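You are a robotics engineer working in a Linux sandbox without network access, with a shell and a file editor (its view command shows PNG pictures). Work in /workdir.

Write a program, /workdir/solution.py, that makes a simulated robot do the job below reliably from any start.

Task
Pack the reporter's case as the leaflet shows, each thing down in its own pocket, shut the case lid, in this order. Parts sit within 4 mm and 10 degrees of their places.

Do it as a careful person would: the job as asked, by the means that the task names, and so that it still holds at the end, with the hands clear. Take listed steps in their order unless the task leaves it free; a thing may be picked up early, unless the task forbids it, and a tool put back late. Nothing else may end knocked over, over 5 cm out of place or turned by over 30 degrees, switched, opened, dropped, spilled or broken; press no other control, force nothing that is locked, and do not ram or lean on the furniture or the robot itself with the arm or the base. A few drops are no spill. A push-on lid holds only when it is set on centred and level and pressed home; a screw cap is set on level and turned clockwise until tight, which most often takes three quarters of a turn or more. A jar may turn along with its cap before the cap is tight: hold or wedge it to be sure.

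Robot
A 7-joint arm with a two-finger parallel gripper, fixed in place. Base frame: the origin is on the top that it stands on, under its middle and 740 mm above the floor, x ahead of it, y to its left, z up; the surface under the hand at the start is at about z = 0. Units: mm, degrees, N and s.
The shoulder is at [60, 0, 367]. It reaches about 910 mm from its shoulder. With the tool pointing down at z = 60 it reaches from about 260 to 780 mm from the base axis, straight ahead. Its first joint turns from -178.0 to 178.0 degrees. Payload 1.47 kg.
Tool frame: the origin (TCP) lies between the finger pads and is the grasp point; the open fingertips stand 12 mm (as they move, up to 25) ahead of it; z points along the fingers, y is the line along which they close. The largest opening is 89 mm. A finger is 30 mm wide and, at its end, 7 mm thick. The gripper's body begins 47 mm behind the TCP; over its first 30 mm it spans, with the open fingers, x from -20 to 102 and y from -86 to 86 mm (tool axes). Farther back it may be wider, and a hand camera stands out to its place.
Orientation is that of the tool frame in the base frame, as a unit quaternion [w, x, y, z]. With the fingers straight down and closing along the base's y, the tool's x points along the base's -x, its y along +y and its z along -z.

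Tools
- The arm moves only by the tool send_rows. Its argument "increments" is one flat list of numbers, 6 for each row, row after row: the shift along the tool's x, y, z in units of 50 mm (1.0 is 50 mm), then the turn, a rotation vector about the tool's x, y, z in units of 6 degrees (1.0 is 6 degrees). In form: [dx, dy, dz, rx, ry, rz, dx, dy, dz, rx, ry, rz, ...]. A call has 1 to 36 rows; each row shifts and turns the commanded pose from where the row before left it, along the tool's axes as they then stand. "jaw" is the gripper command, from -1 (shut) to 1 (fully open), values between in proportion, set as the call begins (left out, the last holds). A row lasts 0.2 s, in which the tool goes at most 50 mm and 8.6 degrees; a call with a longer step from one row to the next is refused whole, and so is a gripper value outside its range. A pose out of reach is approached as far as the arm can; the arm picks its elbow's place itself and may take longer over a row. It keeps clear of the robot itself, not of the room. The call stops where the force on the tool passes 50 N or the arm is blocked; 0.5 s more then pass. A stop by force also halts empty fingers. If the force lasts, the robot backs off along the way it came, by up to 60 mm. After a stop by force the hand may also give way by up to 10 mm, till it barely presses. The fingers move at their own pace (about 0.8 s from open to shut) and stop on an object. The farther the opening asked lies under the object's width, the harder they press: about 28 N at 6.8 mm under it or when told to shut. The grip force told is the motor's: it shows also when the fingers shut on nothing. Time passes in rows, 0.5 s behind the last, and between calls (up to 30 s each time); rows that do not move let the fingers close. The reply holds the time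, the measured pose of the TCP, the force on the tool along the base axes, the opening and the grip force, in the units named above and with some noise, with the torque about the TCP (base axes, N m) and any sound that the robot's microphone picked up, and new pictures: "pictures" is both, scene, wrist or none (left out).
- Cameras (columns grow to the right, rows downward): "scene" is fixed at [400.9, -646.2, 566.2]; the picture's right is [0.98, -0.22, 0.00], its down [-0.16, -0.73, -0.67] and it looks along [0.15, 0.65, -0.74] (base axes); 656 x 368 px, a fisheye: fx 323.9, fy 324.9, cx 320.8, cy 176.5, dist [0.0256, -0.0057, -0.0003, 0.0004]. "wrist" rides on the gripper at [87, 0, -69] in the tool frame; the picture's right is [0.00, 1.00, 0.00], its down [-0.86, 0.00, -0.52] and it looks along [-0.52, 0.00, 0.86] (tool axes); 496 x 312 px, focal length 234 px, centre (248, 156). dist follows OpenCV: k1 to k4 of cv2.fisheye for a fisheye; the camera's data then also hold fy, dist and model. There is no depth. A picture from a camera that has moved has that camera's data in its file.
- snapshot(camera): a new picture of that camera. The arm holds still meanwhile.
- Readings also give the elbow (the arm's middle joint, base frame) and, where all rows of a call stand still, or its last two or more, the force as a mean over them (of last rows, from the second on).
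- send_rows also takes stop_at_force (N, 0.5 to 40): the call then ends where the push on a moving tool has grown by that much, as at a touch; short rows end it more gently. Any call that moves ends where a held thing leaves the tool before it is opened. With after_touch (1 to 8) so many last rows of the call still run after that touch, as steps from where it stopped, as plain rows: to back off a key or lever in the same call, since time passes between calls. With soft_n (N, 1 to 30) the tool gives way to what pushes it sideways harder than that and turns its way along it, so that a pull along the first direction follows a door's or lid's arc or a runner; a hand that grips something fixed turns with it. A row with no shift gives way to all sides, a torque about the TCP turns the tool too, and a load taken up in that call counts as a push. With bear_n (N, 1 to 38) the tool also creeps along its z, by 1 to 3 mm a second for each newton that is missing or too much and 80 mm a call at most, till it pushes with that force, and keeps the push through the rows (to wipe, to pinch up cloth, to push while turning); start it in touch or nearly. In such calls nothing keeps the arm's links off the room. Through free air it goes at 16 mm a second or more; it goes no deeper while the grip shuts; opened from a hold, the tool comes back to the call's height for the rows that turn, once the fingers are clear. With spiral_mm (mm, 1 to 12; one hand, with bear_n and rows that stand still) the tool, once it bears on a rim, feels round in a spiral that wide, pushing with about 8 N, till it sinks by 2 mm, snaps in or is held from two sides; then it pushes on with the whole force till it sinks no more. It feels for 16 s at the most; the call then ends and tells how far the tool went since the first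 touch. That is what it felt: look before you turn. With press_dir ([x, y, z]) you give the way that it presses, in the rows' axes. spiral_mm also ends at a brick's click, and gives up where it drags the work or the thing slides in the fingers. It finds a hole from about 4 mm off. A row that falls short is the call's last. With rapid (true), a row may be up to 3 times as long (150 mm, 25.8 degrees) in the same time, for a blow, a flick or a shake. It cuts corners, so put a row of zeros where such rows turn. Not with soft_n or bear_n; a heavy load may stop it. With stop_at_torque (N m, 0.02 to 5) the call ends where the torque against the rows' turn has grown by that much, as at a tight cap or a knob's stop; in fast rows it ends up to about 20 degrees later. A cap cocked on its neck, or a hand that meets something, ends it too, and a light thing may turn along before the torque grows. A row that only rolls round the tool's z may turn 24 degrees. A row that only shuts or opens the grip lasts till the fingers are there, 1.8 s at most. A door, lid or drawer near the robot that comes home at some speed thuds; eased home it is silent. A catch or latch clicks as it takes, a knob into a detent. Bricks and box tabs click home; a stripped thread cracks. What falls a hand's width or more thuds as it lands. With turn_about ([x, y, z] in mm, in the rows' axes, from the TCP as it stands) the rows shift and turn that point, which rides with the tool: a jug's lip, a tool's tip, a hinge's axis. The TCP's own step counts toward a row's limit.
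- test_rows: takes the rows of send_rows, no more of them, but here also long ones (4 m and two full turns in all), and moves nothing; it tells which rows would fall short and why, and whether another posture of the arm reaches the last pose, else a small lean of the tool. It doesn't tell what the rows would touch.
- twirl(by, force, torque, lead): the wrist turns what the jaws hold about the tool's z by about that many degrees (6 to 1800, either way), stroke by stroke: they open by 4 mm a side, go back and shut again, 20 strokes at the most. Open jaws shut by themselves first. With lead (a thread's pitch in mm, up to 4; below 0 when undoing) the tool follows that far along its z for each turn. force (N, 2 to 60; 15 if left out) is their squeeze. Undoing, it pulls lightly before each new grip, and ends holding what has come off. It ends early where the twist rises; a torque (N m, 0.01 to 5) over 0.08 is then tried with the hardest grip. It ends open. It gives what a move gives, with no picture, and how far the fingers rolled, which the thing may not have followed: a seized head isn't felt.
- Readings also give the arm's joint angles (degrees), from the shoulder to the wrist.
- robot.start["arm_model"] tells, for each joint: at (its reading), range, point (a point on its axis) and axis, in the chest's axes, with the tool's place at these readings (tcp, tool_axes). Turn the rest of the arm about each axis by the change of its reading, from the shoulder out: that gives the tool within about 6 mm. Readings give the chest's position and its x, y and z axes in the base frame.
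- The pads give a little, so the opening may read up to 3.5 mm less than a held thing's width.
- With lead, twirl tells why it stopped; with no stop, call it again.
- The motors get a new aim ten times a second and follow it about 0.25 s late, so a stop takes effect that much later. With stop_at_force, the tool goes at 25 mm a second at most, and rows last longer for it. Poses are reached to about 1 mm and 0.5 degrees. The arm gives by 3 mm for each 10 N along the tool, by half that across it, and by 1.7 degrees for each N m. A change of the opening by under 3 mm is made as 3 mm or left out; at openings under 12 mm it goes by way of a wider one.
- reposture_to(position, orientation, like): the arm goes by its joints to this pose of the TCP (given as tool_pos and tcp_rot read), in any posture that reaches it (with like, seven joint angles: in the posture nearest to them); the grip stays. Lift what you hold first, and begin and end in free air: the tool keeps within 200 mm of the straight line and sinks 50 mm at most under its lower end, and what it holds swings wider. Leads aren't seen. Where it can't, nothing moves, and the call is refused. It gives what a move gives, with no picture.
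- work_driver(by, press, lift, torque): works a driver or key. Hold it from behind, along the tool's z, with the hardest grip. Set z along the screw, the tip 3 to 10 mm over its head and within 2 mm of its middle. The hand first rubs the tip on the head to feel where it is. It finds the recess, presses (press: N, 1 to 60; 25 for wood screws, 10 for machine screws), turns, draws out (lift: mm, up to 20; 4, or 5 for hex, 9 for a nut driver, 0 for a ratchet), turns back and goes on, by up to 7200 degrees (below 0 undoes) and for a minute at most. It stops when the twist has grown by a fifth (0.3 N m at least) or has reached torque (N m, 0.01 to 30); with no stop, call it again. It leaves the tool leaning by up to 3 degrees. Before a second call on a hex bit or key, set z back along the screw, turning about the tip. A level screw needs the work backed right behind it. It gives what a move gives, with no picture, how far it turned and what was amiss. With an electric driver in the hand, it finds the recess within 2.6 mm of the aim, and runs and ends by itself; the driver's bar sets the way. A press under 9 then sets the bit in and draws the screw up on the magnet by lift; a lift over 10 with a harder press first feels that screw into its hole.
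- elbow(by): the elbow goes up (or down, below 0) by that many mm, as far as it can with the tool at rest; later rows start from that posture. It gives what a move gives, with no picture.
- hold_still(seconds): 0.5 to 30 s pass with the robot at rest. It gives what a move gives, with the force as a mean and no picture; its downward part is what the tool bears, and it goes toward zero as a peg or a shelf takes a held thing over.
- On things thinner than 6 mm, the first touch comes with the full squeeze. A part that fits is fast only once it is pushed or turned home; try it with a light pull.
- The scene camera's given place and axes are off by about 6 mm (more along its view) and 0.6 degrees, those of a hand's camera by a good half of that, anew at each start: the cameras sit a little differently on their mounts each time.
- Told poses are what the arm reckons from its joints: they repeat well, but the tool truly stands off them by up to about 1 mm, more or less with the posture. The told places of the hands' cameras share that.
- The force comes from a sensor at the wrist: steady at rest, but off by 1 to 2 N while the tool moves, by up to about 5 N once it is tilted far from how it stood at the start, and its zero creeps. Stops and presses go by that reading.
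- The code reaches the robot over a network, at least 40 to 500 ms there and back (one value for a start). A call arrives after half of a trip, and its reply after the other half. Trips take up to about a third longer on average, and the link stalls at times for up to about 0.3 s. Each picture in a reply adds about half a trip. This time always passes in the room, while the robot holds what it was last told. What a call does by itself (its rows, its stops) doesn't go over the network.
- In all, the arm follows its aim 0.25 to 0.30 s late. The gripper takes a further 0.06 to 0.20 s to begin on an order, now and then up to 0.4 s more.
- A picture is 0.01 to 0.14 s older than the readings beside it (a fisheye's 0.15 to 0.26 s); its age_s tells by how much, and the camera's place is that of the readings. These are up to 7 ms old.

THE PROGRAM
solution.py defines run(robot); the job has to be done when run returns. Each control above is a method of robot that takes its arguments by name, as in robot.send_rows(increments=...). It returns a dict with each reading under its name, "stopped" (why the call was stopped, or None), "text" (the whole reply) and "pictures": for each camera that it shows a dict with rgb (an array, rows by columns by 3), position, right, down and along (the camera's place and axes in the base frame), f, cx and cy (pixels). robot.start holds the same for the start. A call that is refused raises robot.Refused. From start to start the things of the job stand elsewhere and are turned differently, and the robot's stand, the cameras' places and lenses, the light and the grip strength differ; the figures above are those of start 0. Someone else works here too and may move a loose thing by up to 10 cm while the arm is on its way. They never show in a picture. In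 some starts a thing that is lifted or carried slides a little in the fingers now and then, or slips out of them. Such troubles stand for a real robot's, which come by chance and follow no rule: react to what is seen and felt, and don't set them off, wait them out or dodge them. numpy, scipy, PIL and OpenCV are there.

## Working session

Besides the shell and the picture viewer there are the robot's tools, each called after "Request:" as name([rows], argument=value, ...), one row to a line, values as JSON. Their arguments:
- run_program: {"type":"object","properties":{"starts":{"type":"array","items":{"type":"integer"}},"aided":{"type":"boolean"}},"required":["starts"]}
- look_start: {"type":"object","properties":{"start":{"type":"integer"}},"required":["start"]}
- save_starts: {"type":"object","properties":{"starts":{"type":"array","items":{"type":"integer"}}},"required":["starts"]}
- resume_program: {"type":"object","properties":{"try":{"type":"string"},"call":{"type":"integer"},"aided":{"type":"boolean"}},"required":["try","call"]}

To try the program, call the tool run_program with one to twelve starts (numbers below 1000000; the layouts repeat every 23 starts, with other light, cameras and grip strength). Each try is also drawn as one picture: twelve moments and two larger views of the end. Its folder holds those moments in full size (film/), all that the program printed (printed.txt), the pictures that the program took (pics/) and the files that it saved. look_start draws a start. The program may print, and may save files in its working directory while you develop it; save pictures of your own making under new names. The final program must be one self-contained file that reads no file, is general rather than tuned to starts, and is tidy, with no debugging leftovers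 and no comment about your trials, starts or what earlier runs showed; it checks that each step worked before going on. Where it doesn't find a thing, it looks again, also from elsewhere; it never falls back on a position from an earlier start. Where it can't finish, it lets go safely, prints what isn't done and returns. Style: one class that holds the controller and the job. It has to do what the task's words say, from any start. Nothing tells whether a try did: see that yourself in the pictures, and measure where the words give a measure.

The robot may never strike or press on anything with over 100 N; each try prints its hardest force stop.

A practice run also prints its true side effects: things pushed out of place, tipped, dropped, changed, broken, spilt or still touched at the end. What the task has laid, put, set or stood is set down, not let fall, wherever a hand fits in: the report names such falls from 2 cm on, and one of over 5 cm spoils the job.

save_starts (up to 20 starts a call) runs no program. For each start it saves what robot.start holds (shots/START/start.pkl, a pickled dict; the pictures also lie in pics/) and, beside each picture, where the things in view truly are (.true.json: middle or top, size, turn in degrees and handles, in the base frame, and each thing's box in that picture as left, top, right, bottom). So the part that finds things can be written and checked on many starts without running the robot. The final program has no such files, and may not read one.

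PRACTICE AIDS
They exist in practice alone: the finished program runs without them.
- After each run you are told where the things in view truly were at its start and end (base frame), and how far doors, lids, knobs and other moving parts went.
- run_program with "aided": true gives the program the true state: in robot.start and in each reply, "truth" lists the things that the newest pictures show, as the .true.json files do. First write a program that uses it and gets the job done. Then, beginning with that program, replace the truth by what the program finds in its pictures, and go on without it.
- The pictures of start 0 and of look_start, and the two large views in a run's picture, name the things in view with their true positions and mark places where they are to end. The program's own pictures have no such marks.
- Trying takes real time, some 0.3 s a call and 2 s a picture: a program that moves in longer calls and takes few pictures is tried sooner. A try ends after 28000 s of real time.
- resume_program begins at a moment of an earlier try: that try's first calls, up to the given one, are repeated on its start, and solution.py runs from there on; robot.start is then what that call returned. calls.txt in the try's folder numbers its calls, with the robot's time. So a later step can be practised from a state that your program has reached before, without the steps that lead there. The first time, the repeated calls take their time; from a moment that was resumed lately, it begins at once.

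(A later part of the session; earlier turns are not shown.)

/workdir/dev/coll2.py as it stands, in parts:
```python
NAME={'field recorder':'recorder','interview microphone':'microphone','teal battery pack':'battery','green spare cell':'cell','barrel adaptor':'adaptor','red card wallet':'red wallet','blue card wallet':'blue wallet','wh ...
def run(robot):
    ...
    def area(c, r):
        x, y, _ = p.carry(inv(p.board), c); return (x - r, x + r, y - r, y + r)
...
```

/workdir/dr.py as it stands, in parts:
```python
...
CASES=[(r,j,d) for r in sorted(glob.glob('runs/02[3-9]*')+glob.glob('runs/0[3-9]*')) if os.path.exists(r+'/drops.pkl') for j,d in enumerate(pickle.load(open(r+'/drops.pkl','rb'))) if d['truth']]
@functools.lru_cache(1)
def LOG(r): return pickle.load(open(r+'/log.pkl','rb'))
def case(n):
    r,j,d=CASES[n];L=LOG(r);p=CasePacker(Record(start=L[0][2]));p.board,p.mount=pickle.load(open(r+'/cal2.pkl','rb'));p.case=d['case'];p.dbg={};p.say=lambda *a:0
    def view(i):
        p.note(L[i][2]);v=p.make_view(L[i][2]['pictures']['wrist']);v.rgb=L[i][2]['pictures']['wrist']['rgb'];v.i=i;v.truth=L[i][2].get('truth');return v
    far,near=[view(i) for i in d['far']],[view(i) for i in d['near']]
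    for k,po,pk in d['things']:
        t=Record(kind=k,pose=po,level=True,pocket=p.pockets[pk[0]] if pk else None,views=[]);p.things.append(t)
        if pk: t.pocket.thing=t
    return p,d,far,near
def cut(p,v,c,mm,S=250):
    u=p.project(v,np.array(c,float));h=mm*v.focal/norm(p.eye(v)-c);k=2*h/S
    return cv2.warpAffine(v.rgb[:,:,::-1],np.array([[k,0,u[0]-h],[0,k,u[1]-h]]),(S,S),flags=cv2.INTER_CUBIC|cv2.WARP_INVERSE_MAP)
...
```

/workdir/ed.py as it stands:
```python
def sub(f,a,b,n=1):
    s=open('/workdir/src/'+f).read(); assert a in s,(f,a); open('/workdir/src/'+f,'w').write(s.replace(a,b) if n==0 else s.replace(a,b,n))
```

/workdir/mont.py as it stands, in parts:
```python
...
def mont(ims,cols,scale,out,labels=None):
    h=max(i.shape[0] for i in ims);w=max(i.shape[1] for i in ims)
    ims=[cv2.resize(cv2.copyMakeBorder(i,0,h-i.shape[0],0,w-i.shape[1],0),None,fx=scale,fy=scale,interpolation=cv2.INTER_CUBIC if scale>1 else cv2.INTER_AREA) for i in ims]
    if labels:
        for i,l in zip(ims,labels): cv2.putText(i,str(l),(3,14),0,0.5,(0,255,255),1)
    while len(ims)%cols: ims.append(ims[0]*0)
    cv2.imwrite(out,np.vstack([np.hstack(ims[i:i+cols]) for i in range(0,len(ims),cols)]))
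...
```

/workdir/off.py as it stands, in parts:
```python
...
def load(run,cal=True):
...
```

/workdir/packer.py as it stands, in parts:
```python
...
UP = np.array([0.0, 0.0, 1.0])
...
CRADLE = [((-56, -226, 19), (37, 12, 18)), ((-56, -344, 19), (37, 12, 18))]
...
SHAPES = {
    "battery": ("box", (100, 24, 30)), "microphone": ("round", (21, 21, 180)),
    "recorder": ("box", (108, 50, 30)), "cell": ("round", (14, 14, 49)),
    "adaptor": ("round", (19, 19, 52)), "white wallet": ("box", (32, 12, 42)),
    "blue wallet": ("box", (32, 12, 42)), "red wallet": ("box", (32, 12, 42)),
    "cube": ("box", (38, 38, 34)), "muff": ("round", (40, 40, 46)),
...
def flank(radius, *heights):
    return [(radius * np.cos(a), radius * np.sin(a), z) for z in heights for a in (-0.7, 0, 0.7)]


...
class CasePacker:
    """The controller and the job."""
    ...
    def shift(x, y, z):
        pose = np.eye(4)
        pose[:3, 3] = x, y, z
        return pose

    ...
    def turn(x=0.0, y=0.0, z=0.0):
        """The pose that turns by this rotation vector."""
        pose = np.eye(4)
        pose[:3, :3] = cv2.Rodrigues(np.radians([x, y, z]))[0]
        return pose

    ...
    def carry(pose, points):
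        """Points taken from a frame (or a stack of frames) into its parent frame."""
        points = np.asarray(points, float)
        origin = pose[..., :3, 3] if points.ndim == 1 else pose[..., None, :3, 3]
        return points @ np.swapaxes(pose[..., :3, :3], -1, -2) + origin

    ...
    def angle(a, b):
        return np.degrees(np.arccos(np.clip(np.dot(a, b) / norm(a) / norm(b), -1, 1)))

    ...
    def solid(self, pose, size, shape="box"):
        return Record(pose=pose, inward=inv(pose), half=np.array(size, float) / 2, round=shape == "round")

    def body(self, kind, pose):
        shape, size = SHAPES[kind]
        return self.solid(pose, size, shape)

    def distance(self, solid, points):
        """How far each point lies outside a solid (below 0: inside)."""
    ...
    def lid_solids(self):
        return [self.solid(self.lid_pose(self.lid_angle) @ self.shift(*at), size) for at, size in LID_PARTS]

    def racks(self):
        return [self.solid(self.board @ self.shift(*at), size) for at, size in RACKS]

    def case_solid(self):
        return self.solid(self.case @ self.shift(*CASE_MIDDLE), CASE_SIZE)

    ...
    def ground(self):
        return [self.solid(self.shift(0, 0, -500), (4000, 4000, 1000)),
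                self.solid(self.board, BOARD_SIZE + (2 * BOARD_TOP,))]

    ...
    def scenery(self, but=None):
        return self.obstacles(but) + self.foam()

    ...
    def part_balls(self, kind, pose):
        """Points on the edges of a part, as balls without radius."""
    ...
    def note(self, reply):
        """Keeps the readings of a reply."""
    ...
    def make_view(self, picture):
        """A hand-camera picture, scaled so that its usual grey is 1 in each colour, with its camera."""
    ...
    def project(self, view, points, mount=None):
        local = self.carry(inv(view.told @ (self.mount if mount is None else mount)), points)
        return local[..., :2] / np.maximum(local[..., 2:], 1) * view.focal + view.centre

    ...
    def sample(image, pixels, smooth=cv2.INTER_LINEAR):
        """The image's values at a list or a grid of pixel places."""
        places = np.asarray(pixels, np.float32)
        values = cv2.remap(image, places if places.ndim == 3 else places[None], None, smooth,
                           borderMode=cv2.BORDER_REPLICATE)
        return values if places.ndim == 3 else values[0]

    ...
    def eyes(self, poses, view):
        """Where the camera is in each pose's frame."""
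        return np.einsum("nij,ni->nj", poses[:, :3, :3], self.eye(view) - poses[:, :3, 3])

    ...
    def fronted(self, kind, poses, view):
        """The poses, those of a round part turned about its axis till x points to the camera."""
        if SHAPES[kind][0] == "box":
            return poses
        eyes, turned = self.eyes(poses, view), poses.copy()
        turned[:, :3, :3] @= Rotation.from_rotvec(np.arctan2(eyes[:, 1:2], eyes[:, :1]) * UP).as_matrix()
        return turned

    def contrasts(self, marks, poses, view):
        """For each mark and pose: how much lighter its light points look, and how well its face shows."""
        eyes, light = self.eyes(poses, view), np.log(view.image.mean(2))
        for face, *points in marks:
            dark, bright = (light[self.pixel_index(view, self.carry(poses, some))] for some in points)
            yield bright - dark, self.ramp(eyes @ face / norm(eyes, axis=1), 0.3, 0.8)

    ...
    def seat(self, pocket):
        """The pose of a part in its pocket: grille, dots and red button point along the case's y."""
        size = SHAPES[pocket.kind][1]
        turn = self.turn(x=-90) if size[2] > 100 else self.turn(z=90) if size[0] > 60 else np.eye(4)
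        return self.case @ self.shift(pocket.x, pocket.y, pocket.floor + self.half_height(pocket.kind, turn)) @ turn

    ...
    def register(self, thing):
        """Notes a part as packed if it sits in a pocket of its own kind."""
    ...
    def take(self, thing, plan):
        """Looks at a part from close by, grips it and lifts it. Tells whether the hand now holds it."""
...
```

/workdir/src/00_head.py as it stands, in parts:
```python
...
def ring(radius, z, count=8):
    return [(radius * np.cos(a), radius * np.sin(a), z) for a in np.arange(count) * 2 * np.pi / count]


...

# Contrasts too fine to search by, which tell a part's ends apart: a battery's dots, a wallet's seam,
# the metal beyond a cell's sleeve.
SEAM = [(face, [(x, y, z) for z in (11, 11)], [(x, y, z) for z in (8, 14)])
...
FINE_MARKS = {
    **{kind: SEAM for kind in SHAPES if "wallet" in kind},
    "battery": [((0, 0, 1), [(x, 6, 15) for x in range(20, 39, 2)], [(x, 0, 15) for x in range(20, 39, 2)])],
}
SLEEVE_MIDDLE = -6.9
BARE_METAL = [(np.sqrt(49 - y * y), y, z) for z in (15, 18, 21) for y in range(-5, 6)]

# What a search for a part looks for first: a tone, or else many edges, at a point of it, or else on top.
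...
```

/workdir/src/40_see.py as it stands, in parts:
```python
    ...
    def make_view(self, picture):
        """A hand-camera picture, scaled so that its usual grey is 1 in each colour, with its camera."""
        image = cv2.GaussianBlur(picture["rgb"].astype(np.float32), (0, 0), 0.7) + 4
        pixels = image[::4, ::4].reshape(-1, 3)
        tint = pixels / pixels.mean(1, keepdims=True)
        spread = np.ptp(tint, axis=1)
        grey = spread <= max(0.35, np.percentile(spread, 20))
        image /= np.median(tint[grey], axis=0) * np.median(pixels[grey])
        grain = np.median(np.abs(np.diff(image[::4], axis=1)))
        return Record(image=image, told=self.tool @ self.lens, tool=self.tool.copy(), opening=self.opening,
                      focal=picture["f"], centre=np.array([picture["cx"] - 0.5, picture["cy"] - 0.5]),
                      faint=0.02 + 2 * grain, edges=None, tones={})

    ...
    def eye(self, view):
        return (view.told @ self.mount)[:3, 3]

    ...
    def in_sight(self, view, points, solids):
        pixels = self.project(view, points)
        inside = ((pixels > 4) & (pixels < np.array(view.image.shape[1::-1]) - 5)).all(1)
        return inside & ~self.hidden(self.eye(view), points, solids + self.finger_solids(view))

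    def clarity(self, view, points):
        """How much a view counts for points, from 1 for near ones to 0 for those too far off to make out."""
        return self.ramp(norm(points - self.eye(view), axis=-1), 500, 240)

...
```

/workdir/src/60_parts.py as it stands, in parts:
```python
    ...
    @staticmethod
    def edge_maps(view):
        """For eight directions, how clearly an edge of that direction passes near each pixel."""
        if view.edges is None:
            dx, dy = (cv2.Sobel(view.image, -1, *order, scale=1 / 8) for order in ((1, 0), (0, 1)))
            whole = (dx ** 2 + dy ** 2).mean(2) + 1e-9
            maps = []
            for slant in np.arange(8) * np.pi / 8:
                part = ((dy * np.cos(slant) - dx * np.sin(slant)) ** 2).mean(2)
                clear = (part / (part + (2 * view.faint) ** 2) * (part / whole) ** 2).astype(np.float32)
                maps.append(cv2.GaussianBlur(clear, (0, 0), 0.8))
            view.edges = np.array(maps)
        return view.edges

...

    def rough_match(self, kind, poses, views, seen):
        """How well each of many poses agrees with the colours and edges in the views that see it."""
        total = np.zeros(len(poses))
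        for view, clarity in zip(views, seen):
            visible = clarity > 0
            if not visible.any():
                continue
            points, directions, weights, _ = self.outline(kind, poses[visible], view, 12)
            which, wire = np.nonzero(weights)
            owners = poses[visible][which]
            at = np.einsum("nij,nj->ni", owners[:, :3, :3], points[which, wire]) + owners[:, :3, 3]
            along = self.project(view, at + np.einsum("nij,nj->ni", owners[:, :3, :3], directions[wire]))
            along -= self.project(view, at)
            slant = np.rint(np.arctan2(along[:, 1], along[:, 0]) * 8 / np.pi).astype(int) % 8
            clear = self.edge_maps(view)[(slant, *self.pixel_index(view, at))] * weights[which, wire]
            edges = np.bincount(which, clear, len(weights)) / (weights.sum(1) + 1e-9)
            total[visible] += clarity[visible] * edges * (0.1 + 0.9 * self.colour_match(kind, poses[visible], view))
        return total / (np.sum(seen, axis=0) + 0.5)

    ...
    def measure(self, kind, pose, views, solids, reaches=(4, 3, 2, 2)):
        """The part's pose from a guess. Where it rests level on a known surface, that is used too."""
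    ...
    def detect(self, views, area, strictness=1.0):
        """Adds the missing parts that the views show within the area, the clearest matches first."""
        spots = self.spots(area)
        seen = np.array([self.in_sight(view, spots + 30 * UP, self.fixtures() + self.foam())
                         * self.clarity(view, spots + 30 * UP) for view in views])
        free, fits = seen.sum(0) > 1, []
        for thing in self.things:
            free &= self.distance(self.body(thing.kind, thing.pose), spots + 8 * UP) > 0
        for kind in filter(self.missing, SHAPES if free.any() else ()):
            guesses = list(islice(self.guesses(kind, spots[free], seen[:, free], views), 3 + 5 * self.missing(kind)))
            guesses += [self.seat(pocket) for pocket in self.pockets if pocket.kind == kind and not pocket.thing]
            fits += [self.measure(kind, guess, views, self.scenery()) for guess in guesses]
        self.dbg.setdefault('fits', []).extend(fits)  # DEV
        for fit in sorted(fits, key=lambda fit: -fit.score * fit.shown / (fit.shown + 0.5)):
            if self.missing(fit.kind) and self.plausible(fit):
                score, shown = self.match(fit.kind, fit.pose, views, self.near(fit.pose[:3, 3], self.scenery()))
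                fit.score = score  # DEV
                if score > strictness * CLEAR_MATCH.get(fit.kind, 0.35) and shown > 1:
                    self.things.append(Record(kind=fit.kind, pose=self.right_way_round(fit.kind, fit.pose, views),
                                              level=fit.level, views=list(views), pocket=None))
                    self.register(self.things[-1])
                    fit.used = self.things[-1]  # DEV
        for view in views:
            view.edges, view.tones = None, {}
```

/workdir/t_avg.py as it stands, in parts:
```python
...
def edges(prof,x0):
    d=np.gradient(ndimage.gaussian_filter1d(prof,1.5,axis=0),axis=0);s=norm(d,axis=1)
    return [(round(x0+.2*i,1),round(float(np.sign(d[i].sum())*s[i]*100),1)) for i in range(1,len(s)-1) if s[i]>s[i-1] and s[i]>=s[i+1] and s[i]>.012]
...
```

View /workdir/v/a.png

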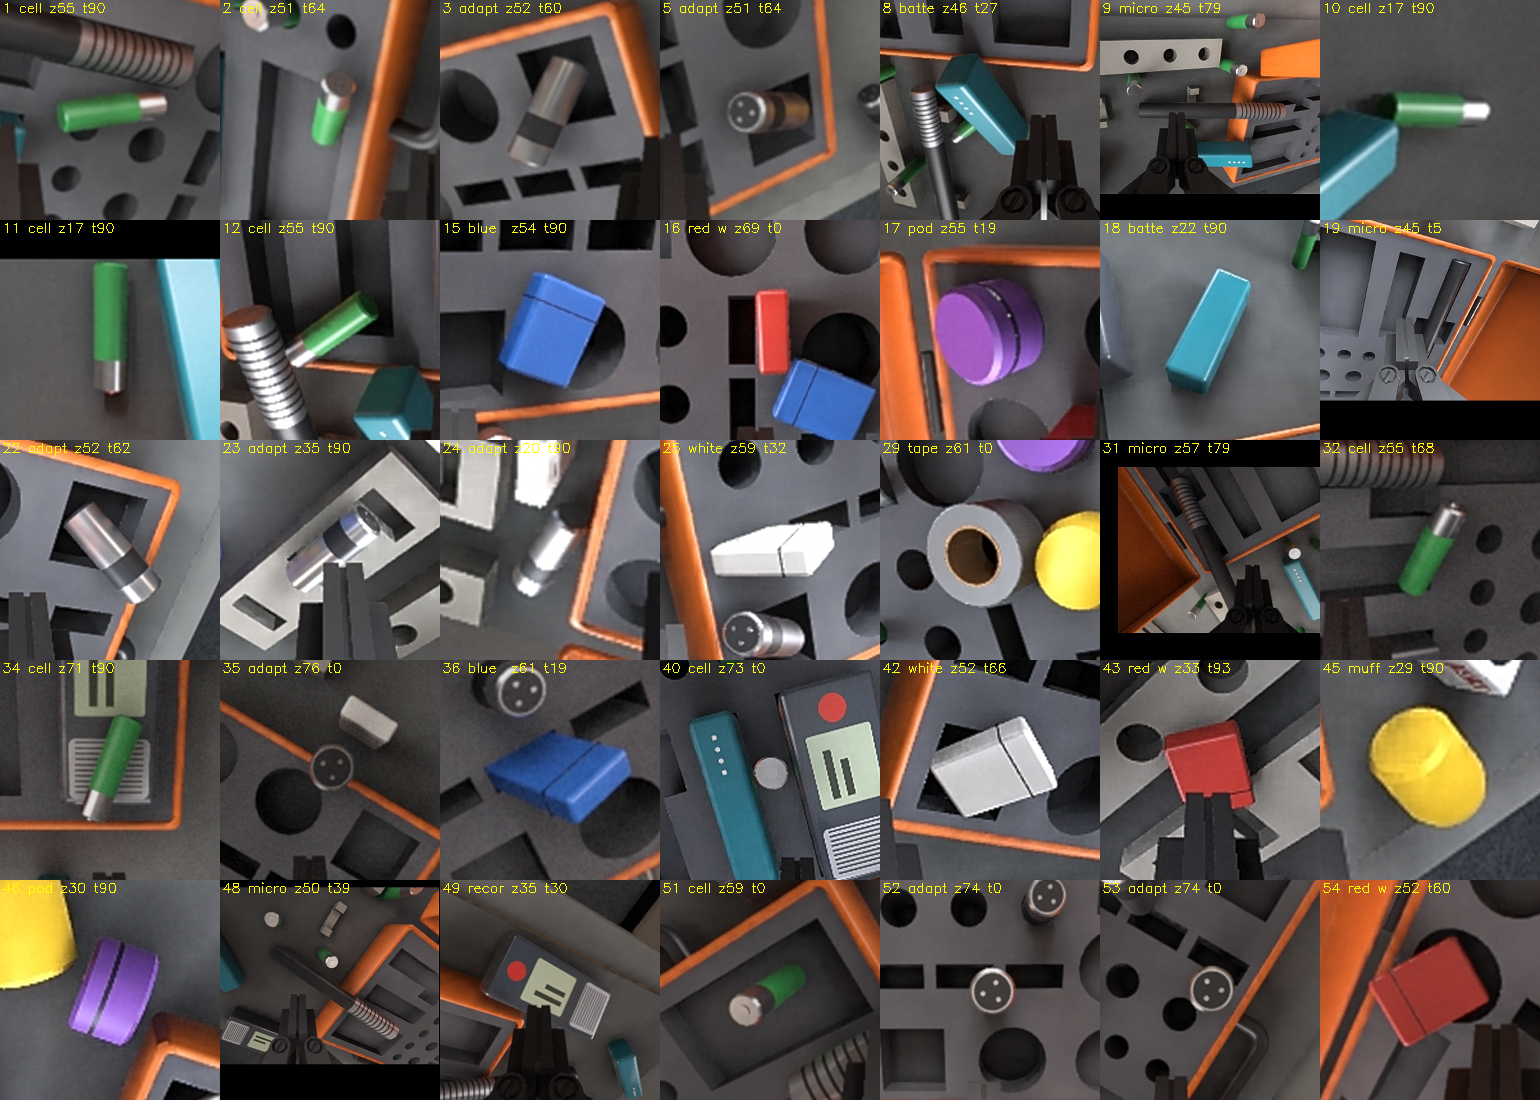

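```bash
cd /workdir && export OMP_NUM_THREADS=1 && cp -r src src_024 && cat ed.py && cat > src/65_hunt.py <<'E'
    # ------------------------------------------------------------------ finding a part that has tumbled

    def hollows(self):
        """The empty pockets, each as the column of space that its part would take."""
        columns = []
        for pocket in self.pockets:
            (shape, size), seat = SHAPES[pocket.kind], self.seat(pocket)
            width, length, _ = np.abs(self.case[:3, :3].T @ seat[:3, :3]) @ size + 2
            if not pocket.thing:
                columns.append(self.solid(self.case @ self.shift(pocket.x, pocket.y, pocket.floor + 100),
                                          (width, length, 200), shape if length < 60 else "box"))
        return columns

    def clearance(self, points, but=None):
        """How far each point lies from all that a part can rest on (below 0: inside it)."""
        case = np.max([self.distance(self.case_solid(), points)]
                      + [-self.distance(hollow, points) for hollow in self.hollows()], axis=0)
        solids = [self.body(thing.kind, thing.pose) for thing in self.things if thing is not but]
        solids += [self.solid(self.board @ self.shift(*at), size) for at, size in CRADLE]
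        return np.min([case] + [self.distance(solid, points) for solid in solids + self.racks() + self.ground()], axis=0)

    def settler(self, kind, area):
        """A function that lowers poses of a part, within an area of the board frame, till they rest on something."""
        pitch, corner = 2.0, np.subtract(area[::2], 100)
        x, y = np.meshgrid(*(np.arange(low, high + 100, pitch) for low, high in zip(corner, area[1::2])), indexing="ij")
        points = self.carry(self.board, np.c_[x.ravel(), y.ravel(), np.full(x.size, 90.0)])
        falling = np.arange(len(points))
        while len(falling):
            gap = self.clearance(points[falling])
            points[falling, 2] -= np.where(gap > 0, np.maximum(gap, 1), 0)
            falling = falling[gap > 0]
        relief = ndimage.minimum_filter(points[:, 2].reshape(x.shape), 2)
        outline = self.part_balls(kind, np.eye(4))[:, :3]

        def settle(poses):
            points = self.carry(inv(self.board) @ poses, outline)
            cells = np.clip(np.ceil((points[..., :2] - corner) / pitch), 0, np.subtract(x.shape, 1)).astype(int)
            poses[:, 2, 3] += (relief[cells[..., 0], cells[..., 1]] - points[..., 2]).max(1)
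            return poses
        return settle

    def tumbled_guesses(self, kind, area, views):
        """Poses worth a closer fit for a part that may lie anyhow: the best of many throws, each improved by trial."""
        random, settle = np.random.default_rng(0), self.settler(kind, area)
        rests = np.array([turn @ flip for turn, _ in self.rests(kind) for flip in (np.eye(4), self.turn(x=180))])

        def rate(poses, blur):
            middles = poses[:, :3, 3]
            seen = np.array([self.in_sight(view, middles, self.lid_solids()) * self.clarity(view, middles) for view in views])
            return self.rough_match(kind, poses, views, seen, blur)

        def spin(poses, turns):
            poses[:, :3, :3] = Rotation.from_rotvec(turns).as_matrix() @ poses[:, :3, :3]
            return poses

        poses, scores, count = [], [], self.dbg.get('count', 3000)
        for x, y in product(np.arange(*area[:2], 40), np.arange(*area[2:], 40)):
            throws = spin(rests[random.integers(len(rests), size=count)],
                          random.normal(size=(count, 3)) * random.choice((0, 0.4, 0.4), (count, 1)))
            throws = spin(throws, random.uniform(0, 2 * np.pi, (count, 1)) * UP)
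            throws[:, :3, 3] = self.carry(self.board, (x, y, 0) + random.uniform(0, 40, (count, 3)))
            rated = rate(settle(throws), self.dbg.get('blur', 3))
            best = np.argsort(-rated)[:self.dbg.get('keep', 20)]
            poses.append(throws[best])
            scores.append(rated[best])
        poses, scores = np.concatenate(poses), np.concatenate(scores)
        for kept, stride, blur in ((400, 3, 3), (250, 2.5, 2), (150, 2, 2), (100, 1.5, 0.8), (60, 1, 0.8), (60, 0.7, 0.8)):
            poses = np.repeat(poses[np.argsort(-scores)[:kept]], 50, axis=0)
            steps = random.normal(0, stride, (len(poses), 6)) * (np.arange(len(poses)) % 50 > 0)[:, None]
            poses[:, :3, 3] += steps[:, :3]
            rated = rate(settle(spin(poses, 2 * steps[:, 3:] / max(SHAPES[kind][1]))), blur).reshape(-1, 50)
            poses, scores = poses[50 * np.arange(len(rated)) + rated.argmax(1)], rated.max(1)
        while scores.max() > 0.03:
            pose = poses[scores.argmax()]
            yield pose
            scores[(norm((poses - pose)[:, :3, 3], axis=1) < 6) & (poses[:, :3, 2] @ pose[:3, 2] > 0.95)] = 0

E
python3 - <<'E'
from ed import sub
sub('60_parts.py','''    def edge_maps(view):
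        """For eight directions, how clearly an edge of that direction passes near each pixel."""
        if view.edges is None:''','''    def edge_maps(view, blur=0.8):
        """For eight directions, how clearly an edge of that direction passes near each pixel."""
        if blur not in view.edges:''')
sub('60_parts.py','''(0, 0), 0.8))
            view.edges = np.array(maps)
        return view.edges''','''(0, 0), blur))
            view.edges[blur] = np.array(maps)
        return view.edges[blur]''')
sub('60_parts.py','def rough_match(self, kind, poses, views, seen):','def rough_match(self, kind, poses, views, seen, blur=0.8):')
sub('60_parts.py','self.edge_maps(view)[(slant','self.edge_maps(view, blur)[(slant')
sub('60_parts.py','view.edges, view.tones = None, {}','view.edges, view.tones = {}, {}')
sub('40_see.py','edges=None','edges={}')
E
cat > t_dt.py <<'E'
"""reference poses for the drop cases (search round the true centre)"""
from dr import *
import sys
R={};part=int(sys.argv[1]);runs=sorted({c[0] for c in CASES})
for n,(r,j,d) in enumerate(CASES):
    if runs.index(r)%2!=part: continue
    f=r+'/ref%d.pkl'%j
    if os.path.exists(f) and len(sys.argv)<3: continue
    p,d,far,near=case(n);t=d['truth'];c=np.array(t['centre']);x,y,_=p.carry(inv(p.board),c);V=near or far;k=d['kind'];t0=time.time()
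    G=list(islice(p.tumbled_guesses(k,(x-20,x+19,y-20,y+19),V),6));t1=time.time()
    F=[p.measure(k,g,V,p.scenery()) for g in G]
    if not F: print(n,k,'none');continue
    b=max(F,key=lambda f:f.score);g=max(F,key=lambda f:f.score-.03*norm(f.pose[:3,3]-c))
    pickle.dump(g.pose,open(f,'wb'))
    print(n,k,'err %.1f tilt %d/%d sc %.2f'%(norm(b.pose[:3,3]-c),p.angle(b.pose[:3,2],UP),t['tilt'],b.score),'' if g is b else 'ref err %.1f sc %.2f'%(norm(g.pose[:3,3]-c),g.score),'%.1fs'%(t1-t0))
E
python3 - <<'E'
s=open('dr.py').read()
s=s.replace("    return p,d,far,near\n","""    for r2,j2,d2 in CASES:
        if r2==r and j2<j and os.path.exists(r+'/ref%d.pkl'%j2):
            p.things.append(Record(kind=d2['kind'],pose=pickle.load(open(r+'/ref%d.pkl'%j2,'rb')),level=True,pocket=None,views=[]));p.register(p.things[-1])
    return p,d,far,near
""")
open('dr.py','w').write(s)
E
(python3 t_dt.py 0 > v/o0.txt 2>&1 &  sleep 2; python3 t_dt.py 1 > v/o1.txt 2>&1; wait); cat v/o0.txt v/o1.txt | sort -n
```

```text
def sub(f,a,b,n=1):
    s=open('/workdir/src/'+f).read(); assert a in s,(f,a); open('/workdir/src/'+f,'w').write(s.replace(a,b) if n==0 else s.replace(a,b,n))
0 recorder err 0.7 tilt 0/0 sc 0.76  1.1s
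1 cell err 0.6 tilt 90/90 sc 0.71  1.1s
2 cell err 0.9 tilt 64/64 sc 0.82  1.0s
3 adaptor err 0.9 tilt 61/60 sc 0.74  1.2s
4 adaptor err 0.7 tilt 0/0 sc 0.66  1.0s
5 adaptor err 35.8 tilt 140/64 sc 0.24 ref err 23.3 sc 0.23 1.1s
6 red wallet err 19.7 tilt 24/0 sc 0.36 ref err 15.2 sc 0.34 0.9s
7 tape err 0.7 tilt 0/0 sc 0.83  1.2s
8 battery err 0.4 tilt 27/27 sc 0.70  1.1s
9 microphone err 0.8 tilt 73/79 sc 0.78  1.1s
10 cell err 0.4 tilt 89/90 sc 0.82  0.9s
11 cell err 0.3 tilt 90/90 sc 0.71  0.9s
12 cell err 12.6 tilt 90/90 sc 0.69 ref err 1.7 sc 0.57 1.1s
13 adaptor err 28.8 tilt 90/0 sc 0.13 ref err 19.2 sc 0.11 1.1s
14 adaptor err 0.6 tilt 0/0 sc 0.47  1.0s
15 blue wallet err 0.5 tilt 89/90 sc 0.88  1.0s
16 red wallet err 0.5 tilt 0/0 sc 0.93  1.0s
17 pod err 0.8 tilt 19/19 sc 0.83  1.0s
18 battery err 0.8 tilt 89/90 sc 0.81 ref err 0.8 sc 0.80 1.0s
19 microphone err 12.9 tilt 90/5 sc 0.47  1.1s
20 cell err 0.8 tilt 0/0 sc 0.92  1.0s
21 cell err 1.0 tilt 0/0 sc 0.88  0.8s
22 adaptor err 1.1 tilt 61/62 sc 0.68  1.2s
23 adaptor err 4.9 tilt 89/90 sc 0.39  1.0s
24 adaptor err 0.5 tilt 90/90 sc 0.60  1.4s
25 white wallet err 0.6 tilt 32/32 sc 0.97  0.9s
26 blue wallet err 0.8 tilt 180/0 sc 0.92  0.8s
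27 muff err 0.9 tilt 0/0 sc 0.89  0.9s
28 pod err 0.5 tilt 0/0 sc 0.88  1.0s
29 tape err 0.9 tilt 0/0 sc 0.89  1.2s
30 battery err 0.3 tilt 0/0 sc 0.74  1.2s
31 microphone err 0.3 tilt 98/79 sc 0.66  1.1s
32 cell err 0.8 tilt 68/68 sc 0.73  1.1s
33 cell err 34.6 tilt 33/0 sc 0.30 ref err 4.5 sc 0.23 1.0s
34 cell err 0.6 tilt 89/90 sc 0.74  1.1s
35 adaptor err 0.4 tilt 0/0 sc 0.50  1.2s
36 blue wallet err 1.0 tilt 160/19 sc 0.76  1.1s
37 tape err 0.6 tilt 0/0 sc 0.80  1.2s
38 battery err 1.2 tilt 0/0 sc 0.88  1.0s
39 cell err 1.0 tilt 0/0 sc 0.77  1.0s
40 cell err 0.6 tilt 0/0 sc 0.65  1.0s
41 adaptor err 0.2 tilt 0/0 sc 0.76  1.1s
42 white wallet err 0.8 tilt 65/66 sc 0.98  0.9s
43 red wallet err 1.1 tilt 89/93 sc 0.84  0.9s
44 cube err 0.3 tilt 0/0 sc 0.88  1.2s
45 muff err 1.2 tilt 89/90 sc 0.95  1.0s
46 pod err 0.7 tilt 89/90 sc 0.80  1.1s
47 tape err 0.6 tilt 0/0 sc 0.84  1.1s
48 microphone err 1.2 tilt 70/39 sc 0.53  1.2s
49 recorder err 14.2 tilt 152/30 sc 0.34 ref err 7.9 sc 0.28 1.0s
50 cell err 23.0 tilt 30/0 sc 0.37  0.9s
51 cell err 0.9 tilt 0/0 sc 0.72  1.1s
52 adaptor err 0.6 tilt 0/0 sc 0.78  1.2s
53 adaptor err 0.4 tilt 0/0 sc 0.72  1.3s
54 red wallet err 0.6 tilt 59/60 sc 0.85  1.0s
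55 pod err 0.3 tilt 180/0 sc 0.68  1.2s
```

```bash
cd /workdir && export OMP_NUM_THREADS=1 && cat > t_x.py <<'E'
from dr import *
ims=[]
for n in (17,46,55,45):
    p,d,far,near=case(n);r,j,_=CASES[n];po=pickle.load(open(r+'/ref%d.pkl'%j,'rb'));k=d['kind']
    for v in [v for v in near+far if p.in_sight(v,po[None,:3,3],[])[0]][:4]:
        ims.append(cut(p,v,po[:3,3],36,200))
        if k=='pod':
            f=p.fronted(k,po[None],v);e=p.eyes(f,v)[0];L=np.log(v.image.mean(2))
            print(n,'%.2f'%(e[0]/norm(e)),(np.array([p.sample(L,p.project(v,p.carry(f[0],flank(20,z)))).mean() for z in range(-10,11)])*10).round().astype(int))
for n in (49,23):
    p,d,far,near=case(n)
    for v in near: ims.append(cut(p,v,np.array(d['truth']['centre']),70,200))
mont(ims,8,1,'v/a.png')
E
python3 t_x.py; grep -l "cube" runs/022*/say.txt; for r in runs/022_start16 runs/022_start19 runs/022_start21; do ls $r | tr '\n' ' '; grep -n -A2 "REFIND cube" $r/say.txt | head -5; done
```

```text
17 0.81 [-3 -3 -2 -2 -2 -1 -1 -1 -1 -1 -1 -2 -3 -2  0  0  0  0  0  0  1]
17 0.83 [ 0  1  1  1  1  2  2  2  2  2  2  1 -1 -2  0  2  3  3  3  3  3]
17 0.53 [-10 -10 -10  -9  -9  -9  -9  -8  -8  -8  -9  -9  -9  -8  -7  -6  -6  -6  -5  -5  -4]
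17 0.74 [-6 -5 -5 -5 -5 -5 -5 -4 -4 -4 -4 -5 -7 -7 -5 -3 -3 -3 -3 -3 -2]
46 1.00 [ 5  4  4  4  4  5  4  4  4  4  4  4  2 -1  2  4  5  5  5  5  4]
46 0.88 [-15 -14 -13 -11 -10  -9  -7  -4  -3  -2  -2  -2  -3  -2  -1   2   4   4   4   4   4]
46 0.86 [7 7 7 7 7 7 7 7 7 7 8 7 5 2 3 6 7 7 8 7 7]
46 1.00 [6 6 6 6 6 6 6 6 6 6 6 6 3 0 3 6 6 6 6 6 6]
55 0.52 [ -6  -7  -7  -8  -8  -9  -9 -10 -10 -10 -10  -9  -9  -9  -9  -9  -9 -10 -10 -10 -10]
55 0.68 [ 0 -1 -1 -2 -3 -3 -4 -4 -5 -5 -4 -4 -4 -4 -4 -4 -4 -4 -4 -4 -4]
55 0.49 [-2 -3 -4 -4 -5 -5 -6 -7 -7 -7 -7 -7 -7 -7 -7 -7 -7 -6 -6 -6 -6]
55 0.71 [4 3 3 3 2 2 2 3 4 5 5 5 5 4 4 4 4 4 3 3 3]
runs/022_start16/say.txt
runs/022_start19/say.txt
cal2.pkl calls.txt film film.png log.pkl pics printed.txt rec.pkl say.txt solution.py states.pkl 311:[1107] REFIND cube
312-[1118]  case [-0.09, 0.49] -0.07 0.99 310
313-[1118] search 5 missing ['cube']
--
380:[1491] REFIND cube
cal2.pkl calls.txt film film.png log.pkl pics printed.txt rec.pkl say.txt solution.py states.pkl pics printed.txt solution.py grep: runs/022_start21/say.txt: No such file or directory
```

View /workdir/v/a.png

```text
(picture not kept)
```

```bash
cd /workdir && export OMP_NUM_THREADS=1 && cat > t_x.py <<'E'
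from dr import *
ims=[]
for r,a,b in (('runs/022_start16',1085,1160),('runs/022_start19',1470,1540)):
    L=pickle.load(open(r+'/log.pkl','rb'));p=CasePacker(Record(start=L[0][2]));p.board,p.mount=pickle.load(open(r+'/cal2.pkl','rb'));n=0
    for i in range(a,min(b,len(L))):
        R=L[i][2]
        if 'wrist' not in (R.get('pictures') or {}): continue
        T=[t for t in R.get('truth') or [] if t['name']=='news cube']
        if not T or n>=8: continue
        p.note(R);v=p.make_view(R['pictures']['wrist']);v.rgb=R['pictures']['wrist']['rgb'];n+=1
        im=cut(p,v,np.array(T[0]['centre']),40,200);cv2.putText(im,'%d t%d'%(i,T[0]['tilt']),(2,12),0,.45,(0,255,255));ims.append(im)
    del L
mont(ims,8,1,'v/a.png')
E
python3 t_x.py
```

```text
(no output)
```

View /workdir/v/a.png

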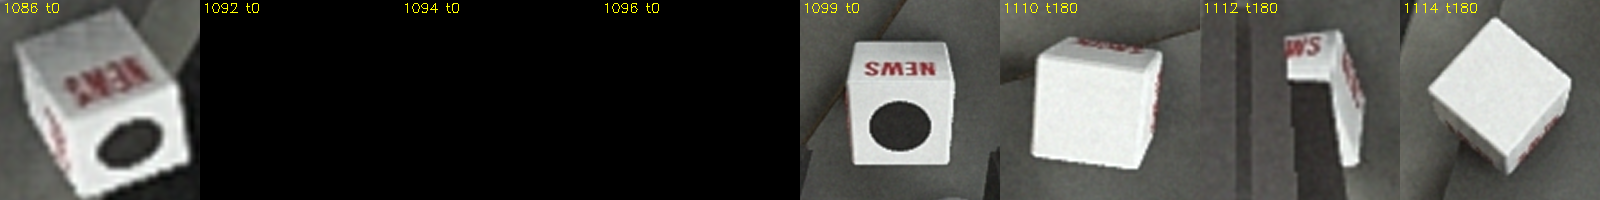

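```bash
cd /workdir && export OMP_NUM_THREADS=1 && cat t_det.py; ls -d runs/012* | wc -l; python3 - <<'E'
from ed import sub
sub('00_head.py','''# Contrasts too fine to search by, which tell a part's ends apart: a battery's dots, a wallet's seam,
# the metal beyond a cell's sleeve.''','''# Contrasts too fine to search by, which tell a part's ends apart: a wallet's seam, a battery's dots,
# a pod's zip, a cube's lettering, the metal beyond a cell's sleeve.''')
sub('00_head.py','''[(x, 0, 15) for x in range(20, 39, 2)])],
''','''[(x, 0, 15) for x in range(20, 39, 2)])],
    "pod": [((x, y, 0), [(20 * x, 20 * y, 3)] * 2, [(20 * x, 20 * y, z) for z in (0, 6)]) for x, y, _ in ring(1, 0, 24)],
    "cube": [((x, y, 0), *([(19 * x + a * y, 19 * y + a * x, z) for a in range(-10, 11, 2)] for z in (6, -6)))
             for x, y, _ in ring(1, 0, 4)],
''')
E
cat > t_x.py <<'E'
from dr import *
def show(tag,p,k,po,V):
    poses=np.array([po@p.turn(*h) for h in 180*np.eye(4,3,-1)]);s=''
    A=np.zeros(4);B=np.zeros(4)
    for v in V:
        if p.in_sight(v,po[None,:3,3],p.lid_solids())[0]:
            M=list(p.contrasts(FINE_MARKS[k],poses,v));w=sum(s for _,s in M);c=p.clarity(v,po[:3,3])
            A+=c*sum(l.mean(1)*s for l,s in M)/(w+.5);B+=c*w/(w+.5)
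    print(tag,k[:6],' '.join('%.2f(%.1f)'%(a/max(b,1e-9),b) for a,b in zip(A,B)),end=' | ')
for n,(r,j,d) in enumerate(CASES):
    if d['kind'] in FINE_MARKS and n!=6:
        p,d,far,near=case(n);po=pickle.load(open(r+'/ref%d.pkl'%j,'rb'))
        show(n,p,d['kind'],po,far)
        if near: show('near',p,d['kind'],po,near)
        print()
for n in (7,29,37,47):
    p,d,far,near=case(n)
    for t in p.things:
        if t.kind in('battery','cube'): show(n,p,t.kind,t.pose,far+near);print()
E
python3 t_x.py
```

```text
"""t_det.py RUNGLOB... : first-survey detection vs truth"""
from off import *
import sys
from multiprocessing import Pool
cv2.setNumThreads(1)
def one(r):
    p,V,T=load(r);t0=time.time();p.dbg={};n=14 if int(r.split('/')[-1][:3])<12 else 16;views=V[4:n]
    p.detect(views,(-215,190,-450,480))
    T=[t for v in V[:n] for t in v.truth or []]
    s=r.split('/')[-1]+' %.0fs '%(time.time()-t0)
    for k in SHAPES:
        tr=[np.array(t['centre']) for t in T if NAME.get(t['name'])==k]
        F=[f for f in p.dbg['fits'] if f.kind==k]
        used=[f for f in F if hasattr(f,'used')]
        rest=max([f.score for f in F if p.plausible(f)]+[0])
        s+=k[:4]+':'
        for f in used:
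            e=min([norm(f.pose[:3,3]-c) for c in tr]+[999])
            s+='%d%s%s,'%(f.score*100,'' if e<1.7 or e==999 else '(E%.1f)'%e if e<25 else '(BAD)','' if f.level else 't%d'%p.angle(f.used.pose[:3,2],UP))
            if k in('battery','recorder') and tr:
                y=[t['yaw'] for t in T if NAME.get(t['name'])==k][0];d=(np.degrees(np.arctan2(*f.used.pose[1::-1,0]))-y+180)%360-180
                if abs(d)>1: s+='(yaw%.0f)'%d
            if f.used.pose[2,2]<-.5: s+='(UPSIDE)'
        s+=('MISS' if p.missing(k) else '')+'/%d '%(rest*100)
    pickle.dump([(t.kind,t.pose,t.level) for t in p.things],open(r+'/things2.pkl','wb'))
    so=[p.body(t.kind,t.pose) for t in p.things]
    mont([wire(p,v,so,1.0) for v in views],4,1,r+'/det.png')
    return s
if __name__=='__main__':
    R=[r for a in sys.argv[1:] for r in sorted(glob.glob('runs/'+a))]
    with Pool(2) as P:
        for s in P.imap(one,R): print(s,flush=True)
12
8 batter 0.02(1.7) 0.00(0.0) 0.00(0.0) 0.17(1.7) | near batter 0.01(2.3) 0.00(0.0) 0.00(0.0) 0.19(2.3) | 
15 blue w 0.10(3.7) 0.00(3.7) 0.00(3.7) 0.10(3.7) | near blue w 0.12(3.7) -0.00(3.7) -0.00(3.7) 0.12(3.7) | 
16 red wa 0.08(3.3) 0.00(3.3) 0.00(3.3) 0.08(3.3) | near red wa 0.10(1.8) -0.00(1.8) -0.00(1.8) 0.10(1.8) | 
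17 pod 0.25(2.6) -0.01(2.6) -0.01(2.6) 0.25(2.6) | near pod 0.32(3.6) -0.02(3.6) -0.02(3.6) 0.32(3.6) | 
18 batter -0.08(0.4) 0.04(0.4) 0.22(0.4) 0.06(0.4) | 
25 white  0.11(1.8) -0.00(1.8) -0.00(1.8) 0.11(1.8) | near white  0.08(2.6) -0.01(2.6) -0.01(2.6) 0.08(2.6) | 
26 blue w -0.00(2.3) 0.06(2.3) 0.06(2.3) -0.00(2.3) | 
28 pod 0.29(2.5) -0.02(2.5) -0.02(2.5) 0.29(2.5) | near pod 0.28(3.5) -0.03(3.5) -0.03(3.5) 0.28(3.5) | 
30 batter 0.01(3.1) 0.00(0.0) 0.00(0.0) 0.29(3.1) | 
36 blue w 0.02(2.6) 0.00(2.6) 0.00(2.6) 0.02(2.6) | near blue w 0.01(1.8) 0.05(1.8) 0.05(1.8) 0.01(1.8) | 
38 batter -0.02(2.5) 0.00(0.0) 0.00(0.0) 0.26(2.5) | near batter -0.05(1.9) 0.00(0.0) 0.00(0.0) 0.39(1.9) | 
42 white  0.15(2.8) 0.00(2.8) 0.00(2.8) 0.15(2.8) | near white  0.20(3.7) -0.00(3.7) -0.00(3.7) 0.20(3.7) | 
43 red wa 0.00(3.1) 0.14(3.1) 0.14(3.1) 0.00(3.1) | near red wa -0.03(1.9) 0.15(1.9) 0.15(1.9) -0.03(1.9) | 
44 cube 0.24(1.8) -0.24(1.8) -0.24(1.8) 0.24(1.8) | 
46 pod 0.52(4.1) 0.01(4.1) 0.01(4.1) 0.52(4.1) | 
54 red wa 0.07(2.7) -0.00(2.7) -0.00(2.7) 0.07(2.7) | near red wa 0.11(1.9) -0.00(1.9) -0.00(1.9) 0.11(1.9) | 
55 pod -0.04(3.8) 0.08(3.8) 0.08(3.8) -0.04(3.8) | 
7 cube 0.00(0.0) 0.00(0.0) 0.00(0.0) 0.00(0.0) | 
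7 batter 0.11(0.5) 0.00(0.0) 0.00(0.0) -0.12(0.5) | 
29 cube 0.00(0.0) 0.00(0.0) 0.00(0.0) 0.00(0.0) | 
29 batter 0.00(0.0) 0.00(0.0) 0.00(0.0) 0.00(0.0) | 
37 cube -0.20(2.4) 0.20(2.4) 0.20(2.4) -0.20(2.4) | 
37 batter 0.00(0.0) 0.00(0.0) 0.00(0.0) 0.00(0.0) | 
47 batter -0.03(2.0) 0.00(0.0) 0.00(0.0) 0.27(2.0) | 
47 cube 0.00(0.0) 0.00(0.0) 0.00(0.0) 0.00(0.0) | 
```

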